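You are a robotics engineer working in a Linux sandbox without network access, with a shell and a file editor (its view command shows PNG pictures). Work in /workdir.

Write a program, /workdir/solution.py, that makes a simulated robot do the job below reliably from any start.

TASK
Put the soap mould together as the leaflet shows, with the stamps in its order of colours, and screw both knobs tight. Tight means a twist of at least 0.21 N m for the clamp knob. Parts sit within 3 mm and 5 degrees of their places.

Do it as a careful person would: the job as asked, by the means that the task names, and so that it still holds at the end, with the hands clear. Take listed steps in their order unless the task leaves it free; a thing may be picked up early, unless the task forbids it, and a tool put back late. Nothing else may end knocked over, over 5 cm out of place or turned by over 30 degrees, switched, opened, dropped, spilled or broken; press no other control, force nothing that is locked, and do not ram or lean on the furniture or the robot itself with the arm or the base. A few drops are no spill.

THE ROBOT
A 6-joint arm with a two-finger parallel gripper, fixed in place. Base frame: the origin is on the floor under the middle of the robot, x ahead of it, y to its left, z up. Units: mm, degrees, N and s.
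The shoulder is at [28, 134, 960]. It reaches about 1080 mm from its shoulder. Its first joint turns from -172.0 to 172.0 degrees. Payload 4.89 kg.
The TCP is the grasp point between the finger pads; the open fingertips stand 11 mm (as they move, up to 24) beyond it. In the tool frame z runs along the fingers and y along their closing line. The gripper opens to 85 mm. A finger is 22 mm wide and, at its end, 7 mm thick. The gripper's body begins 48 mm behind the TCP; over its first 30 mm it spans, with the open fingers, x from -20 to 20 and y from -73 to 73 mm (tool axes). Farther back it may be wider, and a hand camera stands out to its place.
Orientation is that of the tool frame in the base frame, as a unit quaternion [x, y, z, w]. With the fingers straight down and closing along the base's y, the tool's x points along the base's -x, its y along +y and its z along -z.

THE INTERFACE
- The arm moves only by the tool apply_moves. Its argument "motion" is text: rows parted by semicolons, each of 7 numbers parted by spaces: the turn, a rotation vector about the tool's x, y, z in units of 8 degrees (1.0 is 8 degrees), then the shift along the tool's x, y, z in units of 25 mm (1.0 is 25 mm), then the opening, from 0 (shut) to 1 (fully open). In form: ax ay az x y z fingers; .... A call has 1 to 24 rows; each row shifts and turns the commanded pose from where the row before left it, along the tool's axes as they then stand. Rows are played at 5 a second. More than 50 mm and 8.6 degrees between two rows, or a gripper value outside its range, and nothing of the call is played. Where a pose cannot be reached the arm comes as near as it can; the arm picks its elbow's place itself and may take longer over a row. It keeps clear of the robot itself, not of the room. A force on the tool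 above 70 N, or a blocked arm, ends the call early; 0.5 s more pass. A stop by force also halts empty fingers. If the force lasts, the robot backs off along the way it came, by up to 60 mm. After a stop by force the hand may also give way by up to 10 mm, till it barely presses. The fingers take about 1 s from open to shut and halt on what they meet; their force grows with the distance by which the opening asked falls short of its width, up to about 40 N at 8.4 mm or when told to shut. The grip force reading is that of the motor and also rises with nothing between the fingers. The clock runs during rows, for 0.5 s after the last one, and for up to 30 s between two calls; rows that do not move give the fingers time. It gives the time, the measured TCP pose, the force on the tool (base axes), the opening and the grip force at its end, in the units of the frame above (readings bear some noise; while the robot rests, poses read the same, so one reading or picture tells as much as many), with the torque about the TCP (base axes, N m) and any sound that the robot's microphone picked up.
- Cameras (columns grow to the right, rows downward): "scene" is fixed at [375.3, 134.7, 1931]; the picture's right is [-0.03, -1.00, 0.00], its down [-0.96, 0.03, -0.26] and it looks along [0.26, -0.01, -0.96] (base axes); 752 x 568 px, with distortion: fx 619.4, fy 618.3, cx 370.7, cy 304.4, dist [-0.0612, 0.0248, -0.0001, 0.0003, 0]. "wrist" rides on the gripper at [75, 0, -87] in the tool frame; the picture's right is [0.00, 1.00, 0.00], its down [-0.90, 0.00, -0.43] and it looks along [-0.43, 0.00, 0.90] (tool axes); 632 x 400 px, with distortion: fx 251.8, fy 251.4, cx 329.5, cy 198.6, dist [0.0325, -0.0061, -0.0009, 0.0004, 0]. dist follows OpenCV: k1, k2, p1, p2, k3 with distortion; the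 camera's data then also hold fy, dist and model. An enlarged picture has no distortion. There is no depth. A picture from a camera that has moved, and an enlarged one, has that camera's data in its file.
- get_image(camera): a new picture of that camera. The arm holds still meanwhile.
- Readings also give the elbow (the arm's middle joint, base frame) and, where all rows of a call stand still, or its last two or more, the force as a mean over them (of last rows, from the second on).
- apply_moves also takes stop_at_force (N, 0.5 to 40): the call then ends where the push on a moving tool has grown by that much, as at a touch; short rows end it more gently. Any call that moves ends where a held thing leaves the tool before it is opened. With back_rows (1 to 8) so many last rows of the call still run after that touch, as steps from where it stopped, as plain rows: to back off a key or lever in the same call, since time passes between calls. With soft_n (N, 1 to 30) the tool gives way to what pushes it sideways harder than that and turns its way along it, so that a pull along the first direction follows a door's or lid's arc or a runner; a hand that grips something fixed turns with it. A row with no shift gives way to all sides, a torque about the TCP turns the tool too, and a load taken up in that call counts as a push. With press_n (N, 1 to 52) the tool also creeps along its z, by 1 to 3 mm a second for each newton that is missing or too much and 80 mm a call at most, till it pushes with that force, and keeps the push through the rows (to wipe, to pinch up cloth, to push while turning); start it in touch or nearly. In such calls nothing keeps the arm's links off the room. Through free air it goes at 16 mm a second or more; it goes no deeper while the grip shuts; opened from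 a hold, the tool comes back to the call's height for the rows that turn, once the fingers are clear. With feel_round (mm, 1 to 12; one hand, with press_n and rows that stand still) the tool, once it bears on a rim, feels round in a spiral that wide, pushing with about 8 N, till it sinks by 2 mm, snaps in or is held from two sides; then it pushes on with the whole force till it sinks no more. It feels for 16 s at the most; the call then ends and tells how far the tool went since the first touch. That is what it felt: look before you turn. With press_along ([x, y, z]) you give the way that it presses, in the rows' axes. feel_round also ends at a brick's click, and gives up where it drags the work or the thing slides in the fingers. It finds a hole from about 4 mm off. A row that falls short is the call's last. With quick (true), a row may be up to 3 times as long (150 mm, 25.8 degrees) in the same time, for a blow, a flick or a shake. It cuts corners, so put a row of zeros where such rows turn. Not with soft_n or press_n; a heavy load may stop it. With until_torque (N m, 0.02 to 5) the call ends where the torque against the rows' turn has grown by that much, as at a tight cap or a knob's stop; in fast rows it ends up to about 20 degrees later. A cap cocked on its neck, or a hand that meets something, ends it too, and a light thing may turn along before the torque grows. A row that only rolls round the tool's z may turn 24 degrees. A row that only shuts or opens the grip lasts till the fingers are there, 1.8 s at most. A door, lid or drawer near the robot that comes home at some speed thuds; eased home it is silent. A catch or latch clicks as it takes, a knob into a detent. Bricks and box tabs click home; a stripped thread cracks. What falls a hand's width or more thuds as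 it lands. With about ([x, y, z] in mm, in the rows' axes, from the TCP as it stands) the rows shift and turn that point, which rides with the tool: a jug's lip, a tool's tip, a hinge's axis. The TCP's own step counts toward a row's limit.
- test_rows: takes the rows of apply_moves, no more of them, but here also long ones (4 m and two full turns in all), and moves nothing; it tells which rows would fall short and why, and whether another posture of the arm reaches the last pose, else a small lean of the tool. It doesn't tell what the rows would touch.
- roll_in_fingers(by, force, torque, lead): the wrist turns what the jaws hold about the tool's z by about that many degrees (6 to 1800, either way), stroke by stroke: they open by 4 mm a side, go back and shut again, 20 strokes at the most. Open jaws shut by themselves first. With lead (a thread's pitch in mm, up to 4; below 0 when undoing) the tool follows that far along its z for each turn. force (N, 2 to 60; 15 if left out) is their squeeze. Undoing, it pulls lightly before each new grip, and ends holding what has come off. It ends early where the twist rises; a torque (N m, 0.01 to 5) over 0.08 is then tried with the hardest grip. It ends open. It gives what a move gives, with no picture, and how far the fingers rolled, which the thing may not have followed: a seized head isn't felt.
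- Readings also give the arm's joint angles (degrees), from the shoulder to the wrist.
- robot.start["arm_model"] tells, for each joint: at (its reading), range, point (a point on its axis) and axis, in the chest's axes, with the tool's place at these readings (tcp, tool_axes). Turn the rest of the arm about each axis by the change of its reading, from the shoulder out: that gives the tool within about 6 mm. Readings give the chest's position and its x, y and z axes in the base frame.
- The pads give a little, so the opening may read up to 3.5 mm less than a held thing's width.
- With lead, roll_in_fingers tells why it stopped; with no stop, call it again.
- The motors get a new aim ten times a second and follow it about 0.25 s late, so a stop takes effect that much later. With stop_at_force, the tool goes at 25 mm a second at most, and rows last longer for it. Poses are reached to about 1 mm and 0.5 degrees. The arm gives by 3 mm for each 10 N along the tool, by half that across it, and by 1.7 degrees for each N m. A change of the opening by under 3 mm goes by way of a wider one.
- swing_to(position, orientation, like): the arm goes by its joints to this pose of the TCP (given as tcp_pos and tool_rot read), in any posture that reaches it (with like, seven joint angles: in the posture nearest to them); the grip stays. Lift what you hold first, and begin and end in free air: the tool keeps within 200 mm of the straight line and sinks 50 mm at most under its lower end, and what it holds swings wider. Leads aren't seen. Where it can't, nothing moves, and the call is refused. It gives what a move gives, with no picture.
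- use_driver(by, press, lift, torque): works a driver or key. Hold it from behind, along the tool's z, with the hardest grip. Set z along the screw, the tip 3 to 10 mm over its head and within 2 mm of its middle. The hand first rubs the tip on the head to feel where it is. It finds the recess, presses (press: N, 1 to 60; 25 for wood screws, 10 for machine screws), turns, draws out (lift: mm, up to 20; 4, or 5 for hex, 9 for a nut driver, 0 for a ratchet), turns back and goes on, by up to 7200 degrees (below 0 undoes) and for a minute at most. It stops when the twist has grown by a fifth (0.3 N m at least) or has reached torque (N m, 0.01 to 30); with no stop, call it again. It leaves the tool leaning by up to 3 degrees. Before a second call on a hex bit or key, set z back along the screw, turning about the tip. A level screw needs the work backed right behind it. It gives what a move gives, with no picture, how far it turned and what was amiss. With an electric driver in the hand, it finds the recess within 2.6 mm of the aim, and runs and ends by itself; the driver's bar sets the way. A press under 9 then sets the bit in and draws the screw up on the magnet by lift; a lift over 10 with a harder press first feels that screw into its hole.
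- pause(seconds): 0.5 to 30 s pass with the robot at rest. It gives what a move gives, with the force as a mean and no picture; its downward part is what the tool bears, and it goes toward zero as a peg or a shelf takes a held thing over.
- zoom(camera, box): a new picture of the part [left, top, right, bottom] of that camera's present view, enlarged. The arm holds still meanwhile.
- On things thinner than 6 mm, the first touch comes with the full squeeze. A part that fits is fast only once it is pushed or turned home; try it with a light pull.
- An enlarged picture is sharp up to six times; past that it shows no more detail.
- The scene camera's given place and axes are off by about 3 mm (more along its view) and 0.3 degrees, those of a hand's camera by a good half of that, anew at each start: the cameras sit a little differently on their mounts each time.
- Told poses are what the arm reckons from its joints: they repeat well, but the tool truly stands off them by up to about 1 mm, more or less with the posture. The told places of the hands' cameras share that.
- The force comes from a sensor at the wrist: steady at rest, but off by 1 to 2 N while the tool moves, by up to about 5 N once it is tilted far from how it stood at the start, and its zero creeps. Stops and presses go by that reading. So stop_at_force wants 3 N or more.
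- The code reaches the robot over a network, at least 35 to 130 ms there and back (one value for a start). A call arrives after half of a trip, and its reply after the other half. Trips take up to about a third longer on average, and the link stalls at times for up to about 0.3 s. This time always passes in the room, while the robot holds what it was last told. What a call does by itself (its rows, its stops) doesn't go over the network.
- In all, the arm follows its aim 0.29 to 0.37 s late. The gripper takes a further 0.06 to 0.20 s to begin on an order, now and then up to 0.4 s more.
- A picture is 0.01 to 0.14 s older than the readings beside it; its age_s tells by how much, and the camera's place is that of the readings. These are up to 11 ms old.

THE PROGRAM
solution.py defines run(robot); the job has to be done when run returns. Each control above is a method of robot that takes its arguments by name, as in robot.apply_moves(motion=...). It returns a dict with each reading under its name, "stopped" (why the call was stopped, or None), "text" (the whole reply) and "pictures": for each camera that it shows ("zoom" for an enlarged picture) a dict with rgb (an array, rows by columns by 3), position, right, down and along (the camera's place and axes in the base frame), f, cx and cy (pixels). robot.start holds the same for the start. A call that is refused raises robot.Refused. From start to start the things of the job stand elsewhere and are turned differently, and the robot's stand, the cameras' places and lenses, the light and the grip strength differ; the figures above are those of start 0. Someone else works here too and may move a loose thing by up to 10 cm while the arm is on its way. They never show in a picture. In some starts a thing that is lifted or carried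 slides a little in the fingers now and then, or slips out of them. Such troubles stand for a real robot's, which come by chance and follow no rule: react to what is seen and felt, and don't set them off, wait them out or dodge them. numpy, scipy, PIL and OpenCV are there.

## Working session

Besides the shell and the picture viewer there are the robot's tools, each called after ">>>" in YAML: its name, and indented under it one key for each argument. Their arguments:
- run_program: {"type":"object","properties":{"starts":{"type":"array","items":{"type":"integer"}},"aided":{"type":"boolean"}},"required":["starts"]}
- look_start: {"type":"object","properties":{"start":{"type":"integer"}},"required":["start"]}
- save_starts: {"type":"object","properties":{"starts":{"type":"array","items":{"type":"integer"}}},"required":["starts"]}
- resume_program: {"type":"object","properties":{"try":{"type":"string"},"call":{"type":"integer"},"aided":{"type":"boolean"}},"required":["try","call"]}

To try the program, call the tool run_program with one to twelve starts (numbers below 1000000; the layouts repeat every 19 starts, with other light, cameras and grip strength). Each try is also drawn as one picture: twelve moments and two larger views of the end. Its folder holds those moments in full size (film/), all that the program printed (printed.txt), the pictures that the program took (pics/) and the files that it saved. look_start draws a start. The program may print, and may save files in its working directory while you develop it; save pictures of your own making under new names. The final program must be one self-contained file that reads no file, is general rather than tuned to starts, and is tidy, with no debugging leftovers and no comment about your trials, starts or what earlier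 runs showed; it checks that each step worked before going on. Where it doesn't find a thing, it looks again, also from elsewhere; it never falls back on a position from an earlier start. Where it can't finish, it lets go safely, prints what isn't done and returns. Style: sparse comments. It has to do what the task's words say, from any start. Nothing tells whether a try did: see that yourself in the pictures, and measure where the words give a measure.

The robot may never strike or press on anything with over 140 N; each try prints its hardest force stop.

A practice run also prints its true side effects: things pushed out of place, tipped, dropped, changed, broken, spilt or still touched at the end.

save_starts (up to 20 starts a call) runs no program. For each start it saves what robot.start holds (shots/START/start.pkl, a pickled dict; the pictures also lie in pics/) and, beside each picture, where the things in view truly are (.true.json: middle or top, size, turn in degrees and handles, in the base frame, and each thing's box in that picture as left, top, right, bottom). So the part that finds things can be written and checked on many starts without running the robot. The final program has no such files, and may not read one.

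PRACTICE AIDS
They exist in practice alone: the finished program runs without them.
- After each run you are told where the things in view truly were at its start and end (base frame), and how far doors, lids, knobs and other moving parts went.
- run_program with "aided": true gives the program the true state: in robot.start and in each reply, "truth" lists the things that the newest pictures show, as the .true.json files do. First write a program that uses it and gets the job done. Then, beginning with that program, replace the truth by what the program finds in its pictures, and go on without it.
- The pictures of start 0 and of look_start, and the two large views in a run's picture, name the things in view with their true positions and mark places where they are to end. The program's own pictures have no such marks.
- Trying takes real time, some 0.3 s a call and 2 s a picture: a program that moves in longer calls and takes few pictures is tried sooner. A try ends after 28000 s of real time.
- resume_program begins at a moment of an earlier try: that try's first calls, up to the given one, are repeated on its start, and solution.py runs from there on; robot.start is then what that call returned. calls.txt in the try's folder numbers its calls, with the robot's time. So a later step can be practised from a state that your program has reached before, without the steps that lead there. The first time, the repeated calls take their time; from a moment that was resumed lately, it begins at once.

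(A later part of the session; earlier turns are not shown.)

>>> run_program:
  starts: [229,230,232,234,235,237,238,240,241,242,244,246]

```text
start 229: the program ran to its end; ended at 1616 s after 1126 calls; force stops 0; side effects: none; picture: runs/038_start229/film.png
truly, at the start (base frame, mm): mould side middle [517.0, 325.0, 771.0], turned -90.0 degrees; mould end middle [605.0, 540.0, 769.0], turned 0.0 degrees; clamp bar middle [665.0, -25.0, 759.0], turned -90.0 degrees; mould side middle [465.0, 325.0, 771.0], turned -90.0 degrees; mould end middle [605.0, 584.0, 769.0], turned 0.0 degrees; clamp bar middle [643.0, -177.0, 755.0], turned -154.0 degrees; long divider middle [605.0, 627.0, 769.0], turned 0.0 degrees; short divider middle [605.0, 666.0, 769.0], turned 0.0 degrees; short divider middle [605.0, 705.0, 769.0], turned 0.0 degrees; short divider middle [605.0, 744.0, 769.0], turned 0.0 degrees; flower stamp middle [840.0, -156.0, 746.0], turned -116.0 degrees; star stamp middle [442.0, 108.0, 755.0], turned 147.0 degrees; ring stamp middle [426.0, -60.0, 755.0], turned -179.0 degrees; pearl stamp middle [620.0, 99.0, 755.0], turned -97.0 degrees; ring stamp middle [430.0, 2.0, 755.0], turned 123.0 degrees; pearl stamp middle [413.0, 283.0, 751.0], turned 115.0 degrees
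truly, at the end (base frame, mm): mould side middle [743.0, 325.0, 784.0], turned 90.0 degrees; mould end middle [665.0, 448.0, 787.0], turned 180.0 degrees; clamp bar middle [665.0, -25.0, 759.0], turned -90.0 degrees; mould side middle [587.0, 325.0, 784.0], turned -90.0 degrees; mould end middle [666.0, 202.0, 787.0], turned 0.0 degrees; clamp bar middle [643.0, -177.0, 755.0], turned -154.0 degrees; long divider middle [665.0, 325.0, 787.0], turned -90.0 degrees; short divider middle [666.0, 325.0, 787.0], turned 0.0 degrees; short divider middle [651.0, 622.0, 825.0], turned 90.0 degrees; short divider middle [665.0, 385.0, 787.0], turned 0.0 degrees; flower stamp middle [628.0, 295.0, 773.0], turned -75.0 degrees; star stamp middle [628.0, 235.0, 773.0], turned 162.0 degrees; ring stamp middle [629.0, 415.0, 773.0], turned -119.0 degrees; pearl stamp middle [702.0, 235.0, 773.0], turned -82.0 degrees; ring stamp middle [702.0, 295.0, 773.0], turned 153.0 degrees; pearl stamp middle [629.0, 355.0, 773.0], turned 102.0 degrees
{'knob': [None, 0.5785556370497966], 'short divider': [None, 0.8011203268520486], 'long divider': [0.522587771219327]}
Trying again: a pink stamp is not where it was.
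Trying again: a pink stamp is not where it was.
Trying again: the move ended early: stopped in row 7: the held thing left the tool; the commanded pose is now the measured one.
Trying again: a mould side is not where it was.
Trying again: dropped on purpose.
Trying again: the long divider did not come up.
Trying again: dropped on purpose.
Trying again: there is no room to grip a short divider.
Trying again: the fingers did not close on the short divider.
Trying again: the fingers did not close on the short divider.
Trying again: there is no room to grip a short divider.
Trying again: a short divider is not where it was.
Trying again: a short divider is not where it was.
Trying again: a short divider is not where it was.
Trying again: no short divider is to be seen.
Trying again: no short divider is to be seen.
Trying again: no short divider is to be seen.
Trying again: no short divider is to be seen.
Trying again: no short divider is to be seen.
Trying again: no short divider is to be seen.
Trying again: no short divider is to be seen.
Stopped: the short divider could not be fitted.
Not done: short divider, clamp bar, clamp bar, knob, knob.

start 230: the program ran to its end; ended at 1270 s after 874 calls; force stops 0; side effects: none; picture: runs/038_start230/film.png
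truly, at the start (base frame, mm): mould side middle [567.0, 275.0, 771.0], turned -90.0 degrees; mould end middle [731.0, 488.0, 769.0], turned -5.0 degrees; clamp bar middle [715.0, -75.0, 759.0], turned -90.0 degrees; mould side middle [465.0, 355.0, 762.0], turned 89.0 degrees; mould end middle [655.0, 534.0, 769.0], turned 0.0 degrees; clamp bar middle [715.0, -141.0, 759.0], turned -90.0 degrees; long divider middle [655.0, 577.0, 769.0], turned 0.0 degrees; short divider middle [655.0, 616.0, 769.0], turned 0.0 degrees; short divider middle [655.0, 655.0, 769.0], turned 0.0 degrees; short divider middle [655.0, 694.0, 769.0], turned 0.0 degrees; flower stamp middle [536.0, -238.0, 746.0], turned 69.0 degrees; star stamp middle [754.0, 67.0, 755.0], turned -132.0 degrees; ring stamp middle [526.0, 211.0, 755.0], turned -99.0 degrees; pearl stamp middle [504.0, -130.0, 755.0], turned -95.0 degrees; ring stamp middle [597.0, 24.0, 755.0], turned 115.0 degrees; pearl stamp middle [791.0, -5.0, 755.0], turned 64.0 degrees
truly, at the end (base frame, mm): mould side middle [793.0, 275.0, 784.0], turned 90.0 degrees; mould end middle [716.0, 398.0, 787.0], turned -180.0 degrees; clamp bar middle [715.0, -75.0, 759.0], turned -90.0 degrees; mould side middle [638.0, 275.0, 784.0], turned -90.0 degrees; mould end middle [716.0, 152.0, 787.0], turned 0.0 degrees; clamp bar middle [715.0, -141.0, 759.0], turned -90.0 degrees; long divider middle [693.0, 459.0, 789.0], turned 45.0 degrees; short divider middle [655.0, 616.0, 769.0], turned 0.0 degrees; short divider middle [655.0, 655.0, 769.0], turned 0.0 degrees; short divider middle [655.0, 694.0, 769.0], turned 0.0 degrees; flower stamp middle [678.0, 245.0, 773.0], turned 129.0 degrees; star stamp middle [752.0, 305.0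, 773.0], turned -118.0 degrees; ring stamp middle [752.0, 245.0, 773.0], turned -84.0 degrees; pearl stamp middle [678.0, 305.0, 773.0], turned -50.0 degrees; ring stamp middle [678.0, 365.0, 773.0], turned 139.0 degrees; pearl stamp middle [752.0, 185.0, 773.0], turned 79.0 degrees
{'mould side': [0.9256356559767148], 'long divider': [0.628122104263168], 'stamp': [None, None, None, None, 0.6854861731561919]}
Trying again: dropped on purpose.
Trying again: dropped on purpose.
Trying again: there is no room to grip a mould side.
Trying again: dropped on purpose.
Trying again: no long divider is to be seen.
Trying again: no long divider is to be seen.
Trying again: no long divider is to be seen.
Trying again: no long divider is to be seen.
Trying again: no long divider is to be seen.
Trying again: no long divider is to be seen.
Trying again: no long divider is to be seen.
Trying again: a long divider is not where it was.
Trying again: no long divider is to be seen.
Stopped: the long divider could not be fitted.
Not done: long divider, short divider, short divider, short divider, clamp bar, clamp bar, knob, knob.

start 232: the program ran to its end; ended at 1057 s after 724 calls; force stops 0; side effects: none; picture: runs/038_start232/film.png
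truly, at the start (base frame, mm): mould side middle [567.0, 275.0, 771.0], turned -90.0 degrees; mould end middle [655.0, 490.0, 769.0], turned 0.0 degrees; clamp bar middle [715.0, -75.0, 759.0], turned -90.0 degrees; mould side middle [515.0, 275.0, 771.0], turned -90.0 degrees; mould end middle [655.0, 534.0, 769.0], turned 0.0 degrees; clamp bar middle [709.0, -208.0, 755.0], turned 127.0 degrees; long divider middle [655.0, 577.0, 769.0], turned 0.0 degrees; short divider middle [655.0, 616.0, 769.0], turned 0.0 degrees; short divider middle [655.0, 655.0, 769.0], turned 0.0 degrees; short divider middle [655.0, 694.0, 769.0], turned 0.0 degrees; flower stamp middle [779.0, 66.0, 755.0], turned 35.0 degrees; star stamp middle [544.0, 22.0, 755.0], turned -176.0 degrees; ring stamp middle [471.0, 224.0, 754.0], turned 102.0 degrees; pearl stamp middle [848.0, -13.0, 751.0], turned -89.0 degrees; ring stamp middle [472.0, -81.0, 754.0], turned -164.0 degrees; pearl stamp middle [453.0, 89.0, 746.0], turned -175.0 degrees
truly, at the end (base frame, mm): mould side middle [793.0, 275.0, 784.0], turned 90.0 degrees; mould end middle [725.0, 25.0, 769.0], turned -180.0 degrees; clamp bar middle [715.0, -75.0, 759.0], turned -90.0 degrees; mould side middle [637.0, 275.0, 784.0], turned 90.0 degrees; mould end middle [514.0, 476.0, 769.0], turned 90.0 degrees; clamp bar middle [709.0, -208.0, 755.0], turned 127.0 degrees; long divider middle [655.0, 577.0, 769.0], turned 0.0 degrees; short divider middle [655.0, 616.0, 769.0], turned 0.0 degrees; short divider middle [655.0, 655.0, 769.0], turned 0.0 degrees; short divider middle [655.0, 694.0, 769.0], turned 0.0 degrees; flower stamp middle [752.0, 365.0, 773.0], turned 6.0 degrees; star stamp middle [678.0, 185.0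, 773.0], turned -161.0 degrees; ring stamp middle [752.0, 245.0, 773.0], turned 104.0 degrees; pearl stamp middle [752.0, 185.0, 773.0], turned -76.0 degrees; ring stamp middle [678.0, 365.0, 773.0], turned -139.0 degrees; pearl stamp middle [678.0, 305.0, 773.0], turned -160.0 degrees
{'mould side': [None, 0.6039924770166571], 'mould end': [None, 0.6654602899730739], 'knob': [None, 0.7425210667114897]}
Trying again: dropped on purpose.
Trying again: the move ended early: stopped in row 9: the held thing left the tool; the commanded pose is now the measured one.
Trying again: dropped on purpose.
Trying again: the mould end has slid in the fingers.
Trying again: a mould end is not where it was.
Trying again: the fingers did not close on the mould end.
Trying again: the fingers did not close on the mould end.
Trying again: the mould end has slid in the fingers.
Trying again: a mould end is not where it was.
Stopped: the mould end could not be fitted.
Not done: mould end, mould end, long divider, short divider, short divider, short divider, clamp bar, clamp bar, knob, knob.

start 234: the program ran to its end; ended at 1516 s after 1044 calls; force stops 0; side effects: none; picture: runs/038_start234/film.png
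truly, at the start (base frame, mm): mould side middle [467.0, 325.0, 771.0], turned -90.0 degrees; mould end middle [555.0, 540.0, 769.0], turned 0.0 degrees; clamp bar middle [734.0, -16.0, 755.0], turned -94.0 degrees; mould side middle [415.0, 325.0, 771.0], turned -90.0 degrees; mould end middle [555.0, 584.0, 769.0], turned 0.0 degrees; clamp bar middle [602.0, -102.0, 759.0], turned 88.0 degrees; long divider middle [555.0, 627.0, 769.0], turned 0.0 degrees; short divider middle [555.0, 666.0, 769.0], turned 0.0 degrees; short divider middle [555.0, 705.0, 769.0], turned 0.0 degrees; short divider middle [555.0, 744.0, 769.0], turned 0.0 degrees; flower stamp middle [457.0, -216.0, 746.0], turned 165.0 degrees; star stamp middle [365.0, 368.0, 752.0], turned -7.0 degrees; ring stamp middle [386.0, -58.0, 755.0], turned -179.0 degrees; pearl stamp middle [563.0, -4.0, 755.0], turned 133.0 degrees; ring stamp middle [549.0, 73.0, 755.0], turned -49.0 degrees; pearl stamp middle [363.0, 76.0, 751.0], turned -171.0 degrees
truly, at the end (base frame, mm): mould side middle [694.0, 326.0, 784.0], turned 90.0 degrees; mould end middle [616.0, 448.0, 787.0], turned -180.0 degrees; clamp bar middle [616.0, 464.0, 809.0], turned -90.0 degrees; mould side middle [538.0, 326.0, 784.0], turned -90.0 degrees; mould end middle [616.0, 202.0, 787.0], turned 0.0 degrees; clamp bar middle [616.0, 186.0, 809.0], turned 90.0 degrees; long divider middle [616.0, 325.0, 787.0], turned 90.0 degrees; short divider middle [616.0, 325.0, 787.0], turned 0.0 degrees; short divider middle [616.0, 385.0, 787.0], turned 0.0 degrees; short divider middle [616.0, 265.0, 787.0], turned 0.0 degrees; flower stamp middle [578.0, 295.0, 773.0], turned -135.0 degrees; star stamp middle [652.0, 356.0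, 773.0], turned -22.0 degrees; ring stamp middle [578.0, 415.0, 773.0], turned -122.0 degrees; pearl stamp middle [652.0, 235.0, 773.0], turned 163.0 degrees; ring stamp middle [652.0, 296.0, 773.0], turned -33.0 degrees; pearl stamp middle [578.0, 355.0, 773.0], turned -157.0 degrees
{'short divider': [0.9237644077056528], 'mould side': [None, 0.5194267075928337], 'knob': [0.8752739507584544]}
Trying again: dropped on purpose.
Trying again: dropped on purpose.
Trying again: a short divider is not where it was.
Trying again: a short divider is not where it was.
Trying again: the short divider did not come up.
Trying again: dropped on purpose.
The mould is together and both knobs are tight.

start 235: the program ran to its end; ended at 1438 s after 953 calls; force stops 0; side effects: none; picture: runs/038_start235/film.png
truly, at the start (base frame, mm): mould side middle [617.0, 275.0, 771.0], turned -90.0 degrees; mould end middle [705.0, 490.0, 769.0], turned 0.0 degrees; clamp bar middle [765.0, -75.0, 759.0], turned -90.0 degrees; mould side middle [565.0, 275.0, 771.0], turned -90.0 degrees; mould end middle [705.0, 534.0, 769.0], turned 0.0 degrees; clamp bar middle [682.0, -234.0, 755.0], turned -176.0 degrees; long divider middle [705.0, 577.0, 769.0], turned 0.0 degrees; short divider middle [705.0, 616.0, 769.0], turned 0.0 degrees; short divider middle [705.0, 655.0, 769.0], turned 0.0 degrees; short divider middle [705.0, 694.0, 769.0], turned 0.0 degrees; flower stamp middle [522.0, 40.0, 754.0], turned 14.0 degrees; star stamp middle [526.0, -153.0, 755.0], turned 165.0 degrees; ring stamp middle [645.0, 58.0, 755.0], turned -64.0 degrees; pearl stamp middle [732.0, -14.0, 755.0], turned 48.0 degrees; ring stamp middle [602.0, -173.0, 755.0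], turned 149.0 degrees; pearl stamp middle [774.0, 53.0, 755.0], turned -40.0 degrees
truly, at the end (base frame, mm): mould side middle [843.0, 275.0, 784.0], turned 90.0 degrees; mould end middle [765.0, 397.0, 787.0], turned 180.0 degrees; clamp bar middle [766.0, 413.0, 809.0], turned -90.0 degrees; mould side middle [688.0, 275.0, 784.0], turned -90.0 degrees; mould end middle [766.0, 151.0, 787.0], turned 0.0 degrees; clamp bar middle [765.0, 135.0, 809.0], turned -90.0 degrees; long divider middle [765.0, 275.0, 787.0], turned -90.0 degrees; short divider middle [765.0, 274.0, 787.0], turned 0.0 degrees; short divider middle [765.0, 334.0, 787.0], turned 180.0 degrees; short divider middle [765.0, 215.0, 787.0], turned -180.0 degrees; flower stamp middle [803.0, 365.0, 773.0], turned 26.0 degrees; star stamp middle [729.0, 184.0, 773.0], turned -165.0 degrees; ring stamp middle [802.0, 244.0, 773.0], turned -34.0 degrees; pearl stamp middle [728.0, 304.0, 773.0], turned 78.0 degrees; ring stamp middle [728.0, 364.0, 773.0], turned -166.0 degrees; pearl stamp middle [802.0, 184.0, 773.0], turned -25.0 degrees
{'long divider': [0.7225741840304725], 'short divider': [None, 0.8155835959049709], 'mould end': [0.5564216285171133]}
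Trying again: dropped on purpose.
Trying again: dropped on purpose.
Trying again: dropped on purpose.
Trying again: the move ended early: stopped in row 8: the held thing left the tool; the commanded pose is now the measured one.
Trying again: there is no room to grip a short divider.
Trying again: there is no room to grip a short divider.
Trying again: there is no room to grip a short divider.
Trying again: a knob is not where it was.
Trying again: a knob is not where it was.
The mould is together and both knobs are tight.

start 237: the program ran to its end; ended at 1395 s after 855 calls; force stops 0; side effects: none; picture: runs/038_start237/film.png
truly, at the start (base frame, mm): mould side middle [430.0, 364.0, 771.0], turned 88.0 degrees; mould end middle [605.0, 540.0, 769.0], turned 0.0 degrees; clamp bar middle [665.0, -25.0, 759.0], turned -90.0 degrees; mould side middle [493.0, 258.0, 771.0], turned 91.0 degrees; mould end middle [605.0, 584.0, 769.0], turned 0.0 degrees; clamp bar middle [713.0, -97.0, 755.0], turned 82.0 degrees; long divider middle [605.0, 627.0, 769.0], turned 0.0 degrees; short divider middle [605.0, 666.0, 769.0], turned 0.0 degrees; short divider middle [605.0, 705.0, 769.0], turned 0.0 degrees; short divider middle [605.0, 744.0, 769.0], turned 0.0 degrees; flower stamp middle [621.0, -222.0, 746.0], turned -90.0 degrees; star stamp middle [420.0, -47.0, 754.0], turned 100.0 degrees; ring stamp middle [416.0, -124.0, 752.0], turned 50.0 degrees; pearl stamp middle [793.0, 52.0, 752.0], turned -26.0 degrees; ring stamp middle [394.0, 151.0, 746.0], turned -116.0 degrees; pearl stamp middle [482.0, -197.0, 746.0], turned 18.0 degrees
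truly, at the end (base frame, mm): mould side middle [554.0, 326.0, 766.0], turned -90.0 degrees; mould end middle [665.0, 449.0, 787.0], turned -180.0 degrees; clamp bar middle [665.0, -25.0, 759.0], turned -90.0 degrees; mould side middle [749.0, 326.0, 785.0], turned 90.0 degrees; mould end middle [660.0, 203.0, 787.0], turned 0.0 degrees; clamp bar middle [714.0, -97.0, 755.0], turned 82.0 degrees; long divider middle [662.0, 326.0, 787.0], turned 89.0 degrees; short divider middle [662.0, 326.0, 787.0], turned 1.0 degrees; short divider middle [664.0, 386.0, 787.0], turned 0.0 degrees; short divider middle [662.0, 266.0, 787.0], turned -1.0 degrees; flower stamp middle [629.0, 296.0, 773.0], turned -45.0 degrees; star stamp middle [629.0, 236.0, 773.0], turned 162.0 degrees; ring stamp middle [628.0, 416.0, 773.0], turned 105.0 degrees; pearl stamp middle [702.0, 236.0, 773.0], turned -9.0 degrees; ring stamp middle [703.0, 296.0, 773.0], turned -116.0 degrees; pearl stamp middle [628.0, 356.0, 773.0], turned 79.0 degrees
{'stamp': [None, None, None, None, 0.6363943988380839], 'mould side': [0.8680010131003244], 'clamp bar': [None, 0.8539092893239766]}
Trying again: dropped on purpose.
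Trying again: dropped on purpose.
Trying again: a short divider is not where it was.
Trying again: there is no room to grip a short divider.
Trying again: there is no room to grip a short divider.
Trying again: there is no room to grip a short divider.
Trying again: there is no room to grip a short divider.
Trying again: there is no room to grip a short divider.
Trying again: there is no room to grip a short divider.
Trying again: there is no room to grip a short divider.
Trying again: there is no room to grip a short divider.
Stopped: the short divider could not be fitted.
Not done: short divider, clamp bar, clamp bar, knob, knob.

start 238: the program ran to its end; ended at 1152 s after 856 calls; force stops 1, the hardest at 91 N; side effects: none; picture: runs/038_start238/film.png
truly, at the start (base frame, mm): mould side middle [467.0, 125.0, 771.0], turned -90.0 degrees; mould end middle [555.0, 340.0, 769.0], turned 0.0 degrees; clamp bar middle [615.0, -225.0, 759.0], turned -90.0 degrees; mould side middle [415.0, 125.0, 771.0], turned -90.0 degrees; mould end middle [555.0, 384.0, 769.0], turned 0.0 degrees; clamp bar middle [615.0, -291.0, 759.0], turned -90.0 degrees; long divider middle [555.0, 427.0, 769.0], turned 0.0 degrees; short divider middle [555.0, 466.0, 769.0], turned 0.0 degrees; short divider middle [555.0, 505.0, 769.0], turned 0.0 degrees; short divider middle [555.0, 544.0, 769.0], turned 0.0 degrees; flower stamp middle [362.0, -140.0, 751.0], turned -2.0 degrees; star stamp middle [364.0, 99.0, 752.0], turned 98.0 degrees; ring stamp middle [363.0, -211.0, 751.0], turned -37.0 degrees; pearl stamp middle [685.0, -130.0, 755.0], turned 75.0 degrees; ring stamp middle [749.0, -227.0, 751.0], turned 45.0 degrees; pearl stamp middle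 [483.0, -203.0, 755.0], turned -27.0 degrees
truly, at the end (base frame, mm): mould side middle [694.0, 125.0, 784.0], turned 90.0 degrees; mould end middle [616.0, 248.0, 787.0], turned -180.0 degrees; clamp bar middle [615.0, -225.0, 759.0], turned -90.0 degrees; mould side middle [538.0, 125.0, 784.0], turned -90.0 degrees; mould end middle [616.0, 2.0, 787.0], turned 0.0 degrees; clamp bar middle [615.0, -291.0, 759.0], turned -90.0 degrees; long divider middle [616.0, 125.0, 787.0], turned -90.0 degrees; short divider middle [616.0, 126.0, 787.0], turned 0.0 degrees; short divider middle [510.0, 504.0, 825.0], turned 179.0 degrees; short divider middle [546.0, 414.0, 761.0], turned 0.0 degrees; flower stamp middle [652.0, 215.0, 773.0], turned 29.0 degrees; star stamp middle [652.0, 155.0, 773.0], turned 100.0 degrees; ring stamp middle [578.0, 215.0, 773.0], turned -5.0 degrees; pearl stamp middle [652.0, 35.0, 773.0], turned 105.0 degrees; ring stamp middle [652.0, 95.0, 773.0], turned 59.0 degrees; pearl stamp middle [578.0, 155.0, 773.0], turned 19.0 degrees
{'mould side': [None, 0.5934097619984211], 'knob': [0.606064194801081], 'short divider': [None, 0.9468720171493983]}
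Trying again: dropped on purpose.
Trying again: the short divider did not come up.
Trying again: dropped on purpose.
Trying again: a short divider is not where it was.
Trying again: a short divider is not where it was.
Trying again: the short divider has slid in the fingers.
Trying again: the short divider has left the fingers.
Trying again: the move ended early: stopped in row 6: the force on the tool passed its limit at 91 N (the readings are from after the stop); the commanded pose is now the measured one.
Trying again: the fingers did not close on the short divider.
Trying again: a short divider is not where it was.
Stopped: the short divider could not be fitted.
Not done: short divider, short divider, clamp bar, clamp bar, knob, knob.

start 240: the program ran to its end; ended at 1772 s after 1260 calls; force stops 0; side effects: none; picture: runs/038_start240/film.png
truly, at the start (base frame, mm): mould side middle [517.0, 175.0, 771.0], turned -90.0 degrees; mould end middle [605.0, 390.0, 769.0], turned 0.0 degrees; clamp bar middle [665.0, -175.0, 759.0], turned -90.0 degrees; mould side middle [465.0, 175.0, 771.0], turned -90.0 degrees; mould end middle [605.0, 434.0, 769.0], turned 0.0 degrees; clamp bar middle [669.0, -253.0, 759.0], turned -94.0 degrees; long divider middle [605.0, 477.0, 769.0], turned 0.0 degrees; short divider middle [605.0, 516.0, 769.0], turned 0.0 degrees; short divider middle [605.0, 555.0, 769.0], turned 0.0 degrees; short divider middle [605.0, 594.0, 769.0], turned 0.0 degrees; flower stamp middle [665.0, -113.0, 755.0], turned 77.0 degrees; star stamp middle [439.0, -329.0, 746.0], turned -148.0 degrees; ring stamp middle [584.0, -328.0, 746.0], turned -40.0 degrees; pearl stamp middle [790.0, -77.0, 753.0], turned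 -119.0 degrees; ring stamp middle [422.0, 162.0, 754.0], turned -169.0 degrees; pearl stamp middle [653.0, -36.0, 755.0], turned 167.0 degrees
truly, at the end (base frame, mm): mould side middle [747.0, 176.0, 785.0], turned 90.0 degrees; mould end middle [665.0, 299.0, 787.0], turned -180.0 degrees; clamp bar middle [665.0, -175.0, 759.0], turned -90.0 degrees; mould side middle [587.0, 175.0, 784.0], turned -90.0 degrees; mould end middle [665.0, 52.0, 787.0], turned 0.0 degrees; clamp bar middle [669.0, -253.0, 759.0], turned -94.0 degrees; long divider middle [665.0, 175.0, 787.0], turned 90.0 degrees; short divider middle [671.0, 271.0, 807.0], turned 0.0 degrees; short divider middle [665.0, 175.0, 787.0], turned 0.0 degrees; short divider middle [603.0, 477.0, 769.0], turned 0.0 degrees; flower stamp middle [628.0, 145.0, 773.0], turned 106.0 degrees; star stamp middle [628.0, 85.0, 773.0], turned -88.0 degrees; ring stamp middle [629.0, 265.0, 773.0], turned 25.0 degrees; pearl stamp middle [628.0, 205.0, 773.0], turned -121.0 degrees; ring stamp middle [703.0, 145.0, 773.0], turned -171.0 degrees; pearl stamp middle [702.0, 85.0, 773.0], turned -147.0 degrees
{'clamp bar': [None, 0.5141063472410972], 'mould end': [None, 0.5653837662243579], 'short divider': [0.6837761000819118]}
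Trying again: the move ended early: stopped in row 14: the held thing left the tool; the commanded pose is now the measured one.
Trying again: the mould end has left the fingers.
Trying again: dropped on purpose.
Trying again: a mould end is not where it was.
Trying again: a mould end is not where it was.
Trying again: the fingers did not close on the mould end.
Trying again: a mould end is not where it was.
Trying again: the long divider has slid in the fingers.
Trying again: dropped on purpose.
Trying again: a short divider is not where it was.
Trying again: a short divider is not where it was.
Trying again: a short divider is not where it was.
Trying again: a short divider is not where it was.
Trying again: a short divider is not where it was.
Trying again: a short divider is not where it was.
Trying again: the fingers met something on their way in.
Trying again: the fingers met something on their way in.
Trying again: the short divider has slid in the fingers.
Trying again: a short divider is not where it was.
Stopped: the short divider could not be fitted.
Not done: short divider, short divider, clamp bar, clamp bar, knob, knob.

start 241: the program ran to its end; ended at 1377 s after 960 calls; force stops 0; side effects: none; picture: runs/038_start241/film.png
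truly, at the start (base frame, mm): mould side middle [517.0, 175.0, 771.0], turned -90.0 degrees; mould end middle [497.0, 567.0, 769.0], turned -97.0 degrees; clamp bar middle [665.0, -175.0, 759.0], turned -90.0 degrees; mould side middle [465.0, 175.0, 771.0], turned -90.0 degrees; mould end middle [605.0, 434.0, 769.0], turned 0.0 degrees; clamp bar middle [666.0, -319.0, 755.0], turned -129.0 degrees; long divider middle [605.0, 477.0, 769.0], turned 0.0 degrees; short divider middle [605.0, 516.0, 769.0], turned 0.0 degrees; short divider middle [605.0, 555.0, 769.0], turned 0.0 degrees; short divider middle [605.0, 594.0, 769.0], turned 0.0 degrees; flower stamp middle [446.0, -256.0, 755.0], turned 50.0 degrees; star stamp middle [474.0, -78.0, 755.0], turned 141.0 degrees; ring stamp middle [617.0, -118.0, 755.0], turned -15.0 degrees; pearl stamp middle [568.0, -25.0, 755.0], turned 83.0 degrees; ring stamp middle [720.0, -122.0, 755.0], turned -24.0 degrees; pearl stamp middle [418.0, -47.0, 753.0], turned 179.0 degrees
truly, at the end (base frame, mm): mould side middle [743.0, 175.0, 784.0], turned 90.0 degrees; mould end middle [665.0, 52.0, 787.0], turned 0.0 degrees; clamp bar middle [665.0, 314.0, 809.0], turned -90.0 degrees; mould side middle [587.0, 175.0, 784.0], turned -90.0 degrees; mould end middle [665.0, 298.0, 787.0], turned -180.0 degrees; clamp bar middle [665.0, 35.0, 809.0], turned -90.0 degrees; long divider middle [665.0, 175.0, 787.0], turned 90.0 degrees; short divider middle [665.0, 115.0, 787.0], turned -180.0 degrees; short divider middle [665.0, 175.0, 787.0], turned 0.0 degrees; short divider middle [665.0, 235.0, 787.0], turned 0.0 degrees; flower stamp middle [628.0, 145.0, 773.0], turned 98.0 degrees; star stamp middle [702.0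, 205.0, 773.0], turned 171.0 degrees; ring stamp middle [627.0, 265.0, 773.0], turned 45.0 degrees; pearl stamp middle [702.0, 85.0, 773.0], turned 173.0 degrees; ring stamp middle [702.0, 145.0, 773.0], turned 36.0 degrees; pearl stamp middle [628.0, 205.0, 773.0], turned -168.0 degrees
{'clamp bar': [None, 0.7858117320368652], 'short divider': [0.6748354559330236], 'stamp': [None, None, None, None, None, None, None, 0.8358868358631086]}
Trying again: dropped on purpose.
Trying again: the move ended early: stopped in row 8: the held thing left the tool; the commanded pose is now the measured one.
Trying again: row 1 steps farther than a row can; nothing moved.
Trying again: dropped on purpose.
The mould is together and both knobs are tight.

start 242: the program ran to its end; ended at 1333 s after 937 calls; force stops 0; side effects: none; picture: runs/038_start242/film.png
truly, at the start (base frame, mm): mould side middle [559.0, 85.0, 762.0], turned -88.0 degrees; mould end middle [664.0, 290.0, 769.0], turned 95.0 degrees; clamp bar middle [940.0, -86.0, 755.0], turned -93.0 degrees; mould side middle [615.0, 225.0, 771.0], turned -90.0 degrees; mould end middle [714.0, 772.0, 760.0], turned -87.0 degrees; clamp bar middle [815.0, -191.0, 759.0], turned -90.0 degrees; long divider middle [755.0, 527.0, 769.0], turned 0.0 degrees; short divider middle [755.0, 566.0, 769.0], turned 0.0 degrees; short divider middle [755.0, 605.0, 769.0], turned 0.0 degrees; short divider middle [755.0, 644.0, 769.0], turned 0.0 degrees; flower stamp middle [925.0, 22.0, 755.0], turned -4.0 degrees; star stamp middle [761.0, -325.0, 746.0], turned 12.0 degrees; ring stamp middle [659.0, -276.0, 746.0], turned 147.0 degrees; pearl stamp middle [828.0, 5.0, 755.0], turned 82.0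 degrees; ring stamp middle [665.0, 154.0, 755.0], turned 168.0 degrees; pearl stamp middle [629.0, 28.0, 755.0], turned 41.0 degrees
truly, at the end (base frame, mm): mould side middle [738.0, 226.0, 784.0], turned -90.0 degrees; mould end middle [816.0, 348.0, 787.0], turned 180.0 degrees; clamp bar middle [816.0, 364.0, 809.0], turned -90.0 degrees; mould side middle [893.0, 225.0, 784.0], turned 90.0 degrees; mould end middle [815.0, 102.0, 787.0], turned 0.0 degrees; clamp bar middle [815.0, 85.0, 809.0], turned -90.0 degrees; long divider middle [815.0, 225.0, 787.0], turned 90.0 degrees; short divider middle [816.0, 225.0, 787.0], turned 0.0 degrees; short divider middle [816.0, 285.0, 787.0], turned 0.0 degrees; short divider middle [816.0, 165.0, 787.0], turned 180.0 degrees; flower stamp middle [852.0, 315.0, 773.0], turned 42.0 degrees; star stamp middle [778.0, 135.0, 773.0], turned 41.0 degrees; ring stamp middle [778.0, 315.0, 773.0], turned -168.0 degrees; pearl stamp middle [852.0, 135.0, 773.0], turned 97.0 degrees; ring stamp middle [852.0, 195.0, 773.0], turned 168.0 degrees; pearl stamp middle [778.0, 255.0, 773.0], turned 89.0 degrees
{'knob': [None, 0.7983511347980665], 'mould end': [None, 0.5241531344983895], 'clamp bar': [None, 0.6360930638184361]}
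Trying again: dropped on purpose.
Trying again: dropped on purpose.
Trying again: dropped on purpose.
The mould is together and both knobs are tight.

start 244: the program ran to its end; ended at 670 s after 461 calls; force stops 0; side effects: none; picture: runs/038_start244/film.png
truly, at the start (base frame, mm): mould side middle [517.0, 275.0, 771.0], turned -90.0 degrees; mould end middle [733.0, 803.0, 760.0], turned -1.0 degrees; clamp bar middle [665.0, -75.0, 759.0], turned -90.0 degrees; mould side middle [452.0, 79.0, 771.0], turned -90.0 degrees; mould end middle [605.0, 534.0, 769.0], turned 0.0 degrees; clamp bar middle [636.0, -168.0, 755.0], turned -71.0 degrees; long divider middle [605.0, 577.0, 769.0], turned 0.0 degrees; short divider middle [605.0, 616.0, 769.0], turned 0.0 degrees; short divider middle [605.0, 655.0, 769.0], turned 0.0 degrees; short divider middle [605.0, 694.0, 769.0], turned 0.0 degrees; flower stamp middle [640.0, -9.0, 755.0], turned -90.0 degrees; star stamp middle [408.0, 23.0, 746.0], turned 80.0 degrees; ring stamp middle [565.0, -9.0, 755.0], turned -90.0 degrees; pearl stamp middle [495.0, -5.0, 755.0], turned -7.0 degrees; ring stamp middle [640.0, 57.0, 755.0], turned -90.0 degrees; pearl stamp middle [468.0, 281.0, 755.0], turned -85.0 degrees
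truly, at the end (base frame, mm): mould side middle [743.0, 275.0, 784.0], turned 90.0 degrees; mould end middle [733.0, 803.0, 760.0], turned -1.0 degrees; clamp bar middle [665.0, -75.0, 759.0], turned -90.0 degrees; mould side middle [398.0, 727.0, 746.0], turned 90.0 degrees; mould end middle [605.0, 534.0, 769.0], turned 0.0 degrees; clamp bar middle [636.0, -168.0, 755.0], turned -71.0 degrees; long divider middle [605.0, 577.0, 769.0], turned 0.0 degrees; short divider middle [605.0, 616.0, 769.0], turned 0.0 degrees; short divider middle [605.0, 655.0, 769.0], turned 0.0 degrees; short divider middle [605.0, 694.0, 769.0], turned 0.0 degrees; flower stamp middle [702.0, 365.0, 773.0], turned -75.0 degrees; star stamp middle [628.0, 185.0, 773.0], turned 91.0 degrees; ring stamp middle [628.0, 365.0, 773.0], turned -60.0 degrees; pearl stamp middle [628.0, 305.0, 773.0], turned 8.0 degrees; ring stamp middle [701.0, 245.0, 773.0], turned -91.0 degrees; pearl stamp middle [702.0, 185.0, 773.0], turned -100.0 degrees
{'mould side': [None, 0.5132777627462503], 'stamp': [None, 0.521774241346023], 'clamp bar': [0.6524383240084082]}
Trying again: a yellow stamp is not where it was.
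Trying again: dropped on purpose.
Trying again: a yellow stamp is not where it was.
Trying again: dropped on purpose.
Trying again: a mould side is not where it was.
Trying again: there is no clear way for the hand.
Trying again: there is no clear way for the hand.
Trying again: there is no clear way for the hand.
Trying again: there is no clear way for the hand.
Trying again: there is no clear way for the hand.
Trying again: there is no clear way for the hand.
Trying again: there is no clear way for the hand.
Stopped: the mould side could not be fitted.
Stopped: there is no clear way for the hand.
Not done: mould side, mould end, mould end, long divider, short divider, short divider, short divider, clamp bar, clamp bar, knob, knob.

start 246: the program ran to its end; ended at 687 s after 488 calls; force stops 0; side effects: none; picture: runs/038_start246/film.png
truly, at the start (base frame, mm): mould side middle [617.0, 175.0, 771.0], turned -90.0 degrees; mould end middle [705.0, 390.0, 769.0], turned 0.0 degrees; clamp bar middle [902.0, -134.0, 755.0], turned 106.0 degrees; mould side middle [565.0, 175.0, 771.0], turned -90.0 degrees; mould end middle [705.0, 434.0, 769.0], turned 0.0 degrees; clamp bar middle [695.0, -313.0, 755.0], turned 25.0 degrees; long divider middle [705.0, 477.0, 769.0], turned 0.0 degrees; short divider middle [705.0, 516.0, 769.0], turned 0.0 degrees; short divider middle [705.0, 555.0, 769.0], turned 0.0 degrees; short divider middle [705.0, 594.0, 769.0], turned 0.0 degrees; flower stamp middle [764.0, -52.0, 755.0], turned -8.0 degrees; star stamp middle [548.0, -279.0, 754.0], turned -159.0 degrees; ring stamp middle [693.0, -174.0, 755.0], turned 71.0 degrees; pearl stamp middle [821.0, -261.0, 755.0], turned -77.0 degrees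; ring stamp middle [829.0, -31.0, 755.0], turned -133.0 degrees; pearl stamp middle [689.0, -105.0, 755.0], turned 105.0 degrees
truly, at the end (base frame, mm): mould side middle [902.0, 174.0, 751.0], turned 91.0 degrees; mould end middle [705.0, 390.0, 769.0], turned 0.0 degrees; clamp bar middle [902.0, -134.0, 755.0], turned 106.0 degrees; mould side middle [843.0, 175.0, 784.0], turned 90.0 degrees; mould end middle [705.0, 434.0, 769.0], turned 0.0 degrees; clamp bar middle [695.0, -313.0, 755.0], turned 25.0 degrees; long divider middle [705.0, 477.0, 769.0], turned 0.0 degrees; short divider middle [705.0, 516.0, 769.0], turned 0.0 degrees; short divider middle [705.0, 555.0, 769.0], turned 0.0 degrees; short divider middle [705.0, 594.0, 769.0], turned 0.0 degrees; flower stamp middle [801.0, 265.0, 773.0], turned 22.0 degrees; star stamp middle [727.0, 85.0, 773.0], turned -81.0 degrees; ring stamp middle [727.0, 265.0, 773.0], turned 116.0 degrees; pearl stamp middle [727.0, 205.0, 773.0], turned -47.0 degrees; ring stamp middle [801.0, 145.0, 773.0], turned -163.0 degrees; pearl stamp middle [801.0, 85.0, 773.0], turned 120.0 degrees
{'mould side': [0.8924055070518784], 'clamp bar': [None, 0.7428164024057412], 'knob': [0.5636561540050178]}
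Trying again: dropped on purpose.
Trying again: there is no room to grip a mould side.
Trying again: there is no room to grip a mould side.
Trying again: there is no room to grip a mould side.
Trying again: there is no room to grip a mould side.
Trying again: there is no room to grip a mould side.
Trying again: there is no room to grip a mould side.
Trying again: there is no room to grip a mould side.
Trying again: there is no room to grip a mould side.
Trying again: there is no room to grip a mould side.
Trying again: there is no room to grip a mould side.
Stopped: the mould side could not be fitted.
Not done: mould side, mould end, mould end, long divider, short divider, short divider, short divider, clamp bar, clamp bar, knob, knob.
```

```bash
cd /workdir; cat dev/lg.sh; grep -n -B12 -A3 "steps farther" runs/038_start241/log.txt | cut -c1-170; grep -n -B14 "left the tool" runs/038_start241/log.txt | cut -c1-170 | tail -40;  echo; grep -n -A45 "DROP mould side" runs/038_start244/log.txt | cut -c1-170
```

```text
#!/bin/bash
# usage: lg.sh RUN [from-pattern] [to-pattern]
sed -n "/${2:-.}/,${3:+/$3/}${3:-$}p" /dev/null 2>/dev/null
f=$(ls -d /workdir/runs/$1* | head -1)/log.txt
awk -v a="${2:-.}" -v b="${3:-NEVERMATCH}" '$0~a{p=1} p&&$0~b{exit} p' $f | sed 's/{.stopped.: "stopped in row \([0-9]*\): the force on the tool changed[^}]*}/row\1/; s/  */ /g' | cut -c1-${W:-190}
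82- 310  427.1 PLACE 8 mould side
83- 316  431.4   inspect#45 mould side [-147.8    0.3    5.1    0.3   -0.   -90. ] [-0.2 -0.2 -0. ] 0.98
84- 316  431.4   plan final c1.0 play 14 tool [-147.9    0.3   34.1 -179.7   -0.   -90. ] -> [  78.1    0.    46.3 -179.8    0.    90. ]
85- 319  437.1   pick#46 [ 0.   0.1  0.2 -0.   0.1 -0. ] 0.97
86- 327  445.8   hold#47 [-0.2 -0.2 -0.3  0.1  0.   0. ] 0.96 w 12.0 
87- 331  455.2   hold#48 [ 0.   0.1  0.  -0.   0.  -0.1] 0.96 w 12.0 
88- 334  463.6   tip True F [-4.4 -0.4  6.4] M [-0.14, 0.08, 0.0]
89- 335  464.9   push True [-0.6  0.3  1. ] F [-5.5 -0.5  8.6] w 12.0
90- 339  468.5   advance#49 [ 0.1 -0.2 -0.2 -0.   0.  -0. ] 0.96
91- 339  468.5 PLACE 9 mould side
92- 345  475.3   inspect#50 mould side [-199.8    0.2    5.4  179.7    0.    90. ] [ 0.1 -0.   0.1] 0.99
93- 345  475.3   plan final c0.9 play 14 tool [-200.     0.3   34.4 -179.7   -0.   -90. ] -> [-77.9   0.   46.7 179.8  -0.  -90. ]
94- 348  480.8   pick#51 [ 0.1 -0.1 -0.1  0.   0.1 -0. ] 0.97
95- 356  489.4   hold#52 [-0.   0.1  0.   0.   0.1 -0.1] 0.96 w 12.0 
96: 357  489.4      apply_moves {'stopped': 'stopped in row 8: the held thing left the tool; the commanded pose is now the measured one'} F [-0.3, 0.4, 1.0] w 0.0 29.7 z 
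97: 357  492.7 TROUBLE the move ended early: stopped in row 8: the held thing left the tool; the commanded pose is now the measured one
--
148- 541  762.9   plan final c0.5 play 14 tool [ -31.4  301.9   30.9  180.    -0.1 -180. ] -> [  0.1  28.   48.4 179.8  -0.  -90. ]
149- 544  767.5   pick#83 [-0.1  0.1  0.2  0.2 -0.  -0. ] 0.97
150- 555  780.8   hold#84 [ 0.1  0.  -0.2 -0.1 -0.1 -0. ] 0.96 w 4.0 
151- 558  786.6   hold#85 [-0.  -0.2 -0.1  0.3 -0.  -0. ] 0.96 w 4.0 
152- 562  793.9   hold#86 [-0.  -0.1  0.   0.2 -0.  -0. ] 0.95 w 4.0 
153- 562  793.9   tip True F [0.2 0.1 1.2] M [0.02, 0.02, -0.01]
154- 563  797.6   push True [-0.4  0.4 -2.6] F [0.8 0.6 1.8] w 4.0
155- 570  806.4   drop [0.3]
156- 572  806.4   advance#87 [ 0.8  0.4  0.5 -0.   0.   0.1] 0.97
157- 572  806.4 PLACE 13 short divider
158- 576  811.9   inspect#88 short divider [-59.6 340.8   2.6   0.4   0.1   0. ] [ 0.6 -0.2 -0.3] 0.94
159- 576  811.9   plan final c3.1 play 14 tool [ -43.5  340.6   30.9  179.6   -0.1 -180. ] -> [  16.1    0.    48.3 -180.    -0.2 -180. ]
160- 579  816.6   pick#89 [ 0.1  0.2  0.   0.1  0.  -0.1] 0.94
161- 587  825.4   hold#90 [-0.   0.1 -0.  -0.2  0.1 -0. ] 0.93 w 4.0 
162: 588  825.4      apply_moves {'stopped': 'stopped in row 13: the held thing left the tool; the commanded pose is now the measured one'} F [1.5, -0.8, 1.4] w 0.0 30.1 

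97: 373  485.9 DROP mould side 0.5132777627462503 [-139.6 -113.9   57.8    0.3   -0.   -90.4]
98- 375  489.6 TROUBLE dropped on purpose
99- 392  499.1   stock#56 mould side [-113.4 -104.4   -0.9 -118.6    0.4   89.9] 0.91
100- 392  499.1   stock#57 mould side [ -85.4    0.4   -0.6 -175.5   -2.7   90.7] 0.44
101- 392  499.1   stock#58 mould side [-91.6  -8.2  22.5  -1.1   0.2 -89.9] 0.39
102- 392  499.1   stock#59 mould side [-112.6 -104.4   -0.6 -117.6    0.3   89.5] 0.79
103- 397  513.5   inspect#60 mould side [-113.1 -103.2   -1.7 -120.2    0.8   89.9] [1.2 0.8 0.1] 0.90
104- 397  513.5   plan stage c18.6 play 14 tool [-120.2 -121.    14.8  159.8    0.8   89.9] -> [-269.5  468.    -3.2  180.     0.   -90. ]
105- 401  535.7   pick#61 [-0.   0.   0.5  0.   0.2 -0.4] 0.93
106- 413  549.6   hold#62 [ 0.  -0.3  2.  -0.  -1.  -0.2] 0.93 w 46.0 SLID
107- 418  559.5   hold#63 [ 0.1  0.2 -0.6  0.   1.4  0.2] 0.92 w 46.0 
108- 420  562.1      apply_moves {'stopped': "stopped in row 7: the force on the tool changed by as much as was asked; the commanded pose now lies on the row's line, as f
109- 428  571.2   inspect#64 mould side [-268.1  445.2  -22.1  -89.9    0.1   90.1] [-5.2  3.2 -1. ] 0.96
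110- 428  571.2   plan stage c10.9 play 14 tool [-301.1  445.1  -22.1  -90.1   -0.1  -89.9] -> [-200.    80.    37.5 -180.     0.   -90. ]
111- 432  579.4   pick#65 [ 3.1 -0.5 -3.2 -0.5  0.1 -0.2] 0.71
112- 432  579.4 TROUBLE a mould side is not where it was
113- 436  598.0 TROUBLE there is no clear way for the hand
114- 440  612.8 TROUBLE there is no clear way for the hand
115- 444  629.8 TROUBLE there is no clear way for the hand
116- 448  640.3 TROUBLE there is no clear way for the hand
117- 452  648.5 TROUBLE there is no clear way for the hand
118- 456  658.0 TROUBLE there is no clear way for the hand
119- 460  666.6 TROUBLE there is no clear way for the hand
120- 460  666.6 TROUBLE the mould side could not be fitted
121- 461  669.9 TROUBLE there is no clear way for the hand
```

```bash
cd /workdir; sed -n 162,172p runs/038_start241/log.txt | cut -c1-170; sed -n 586,592p runs/038_start241/calls.txt | cut -c1-200; echo; sed -n 428,442p runs/038_start244/calls.txt | cut -c1-220; cat dev/t11.py; cat dev/sg.py
```

```text
 588  825.4      apply_moves {'stopped': 'stopped in row 13: the held thing left the tool; the commanded pose is now the measured one'} F [1.5, -0.8, 1.4] w 0.0 30.1 z 90
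 588  829.8 DROP short divider 0.6748354559330236 [-40.5 230.9 108.8   0.7   0.2   0. ]
 604  836.9   stock#91 short divider [-56.  315.8  -3.6  89.9  -0.2   3.1] 0.98
 604  836.9   stock#92 short divider [-10.3  39.   54.1   2.5   0.9 -89.7] 0.67
 604  836.9   stock#93 short divider [ -56.   315.8   -3.6  -89.9    0.2 -176.9] 0.98
 604  836.9   stock#94 short divider [-11.4  76.8  57.6  -2.7   1.3  89.8] 0.53
 608  848.5   inspect#95 short divider [-59.7 379.8   2.8  -0.1   0.1   0. ] [ 0.4 -0.4  0.3] 0.96
 608  848.5   plan final c3.1 play 14 tool [ -43.6  379.8   31.1 -179.9   -0.1 -180. ] -> [  16.1    0.    48.3 -180.    -0.2 -180. ]
 611  852.8   pick#96 [ 0.1 -0.1 -0.1  0.   0.2 -0. ] 0.80
 622  865.8   hold#97 [-0.1  0.1 -0.2 -0.1 -0.  -0. ] 0.93 w 4.0 
 625  870.8   hold#98 [ 0.  -0.1  0.   0.1 -0.   0. ] 0.88 w 4.0 
586 825.5 s zoom
587 825.6 s zoom
588 829.8 s apply_moves
589 831.5 s apply_moves
590 833.2 s apply_moves
591 833.3 s zoom
592 833.4 s zoom

428 571.3 s zoom
429 574.9 s apply_moves
430 579.4 s apply_moves
431 579.5 s zoom
432 579.5 s zoom
433 580.7 s apply_moves
434 581.8 s apply_moves
435 583.8 s apply_moves
436 598.0 s apply_moves
437 605.9 s apply_moves
438 607.2 s apply_moves
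439 609.2 s apply_moves
440 612.8 s apply_moves
441 621.1 s apply_moves
442 622.4 s apply_moves
from ld import *
SH={s.name:s for s in KIT}
def bench_of(path):
    d=pickle.load(open(path,'rb')); arm=Arm.__new__(Arm); arm.origin=d['origin']; arm.opening=arm.width=48
    b=Bench(arm); b.leaflet=Solid(*d['leaflet']); b.set_mould(d['mould'])
    for n,T,f,t in d['parts']: p=Part(SH[n],T); p.fitted=f; b.parts.append(p)
    return b,places(d['order'])[d['done']]
def L(b,T): T=inv(b.frame)@T; return p6(T).round()
def chain(b,p,pl):
    for k in range(6):
        t=time.time(); m=Planner(b,p,pl).next_move()
        if not m: print('  NONE',round(time.time()-t)); return
        print('  ','F' if m.final else 'stage','c%.1f'%m.cost,'hold',m.grip.hold[:3,3].round(),'play',m.grip.play,'sh',m.grip.shallow,'tool',L(b,m.start@inv(m.grip.hold))[3:],'->',L(b,m.end@inv(m.grip.hold))[3:],'part',L(b,m.end),round(time.time()-t),'s')
        p.T=m.end
        if m.final: return
if __name__=='__main__':
  for st in ('021_start49/state13','021_start49/state15','021_start49/state12','021_start46/state14'):
    b,pl=bench_of('runs/%s.pkl'%st); p=[p for p in b.parts if p.shape is pl.shape and not p.fitted][0]; print(st,pl.shape.name); chain(b,p,pl)
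    p.T=b.frame@shift(-170,240,MAT+2)@turn(Z,20)@turn(X,90); print(' flat'); chain(b,p,pl)
from ld import *
SH={s.name:s for s in KIT}
def sights(run):
    out=[]
    with open(glob.glob('/workdir/runs/%s*/sights.pkl'%run)[0],'rb') as f:
        while True:
            try: out.append(pickle.load(f))
            except EOFError: return out
def sighting(d):
    eye=FakeEye(d.get('bias')); eye.error=d['error']
    return Sighting(SH[d['shape']],[mkview(v,eye) for v in d['views']],[Solid(*s) for s in d['solids']],d['white'])
def show(run,ns,name='s',cols=2,k=1,marks=True):
    S=sights(run); ims=[]
    for n in ns:
        d=S[n]; sg=sighting(d)
        for v in sg.views:
            im=draw(v,[(sg.shape,d['T'])] if marks else [],sg.solids,k); cv2.putText(im,'#%d %s'%(n,d['tag']),(5,15),0,.5,(255,0,0)); ims.append(im)
    vw.sheet(ims,name,cols)
if __name__=='__main__':
    show(sys.argv[1],[int(a) for a in sys.argv[2].split(',')],cols=int(sys.argv[3]) if len(sys.argv)>3 else 2,marks=len(sys.argv)<5)
```

```bash
cd /workdir; ./py dev/sg.py 038_start244 64,65 3
```

```text
(no output)
```

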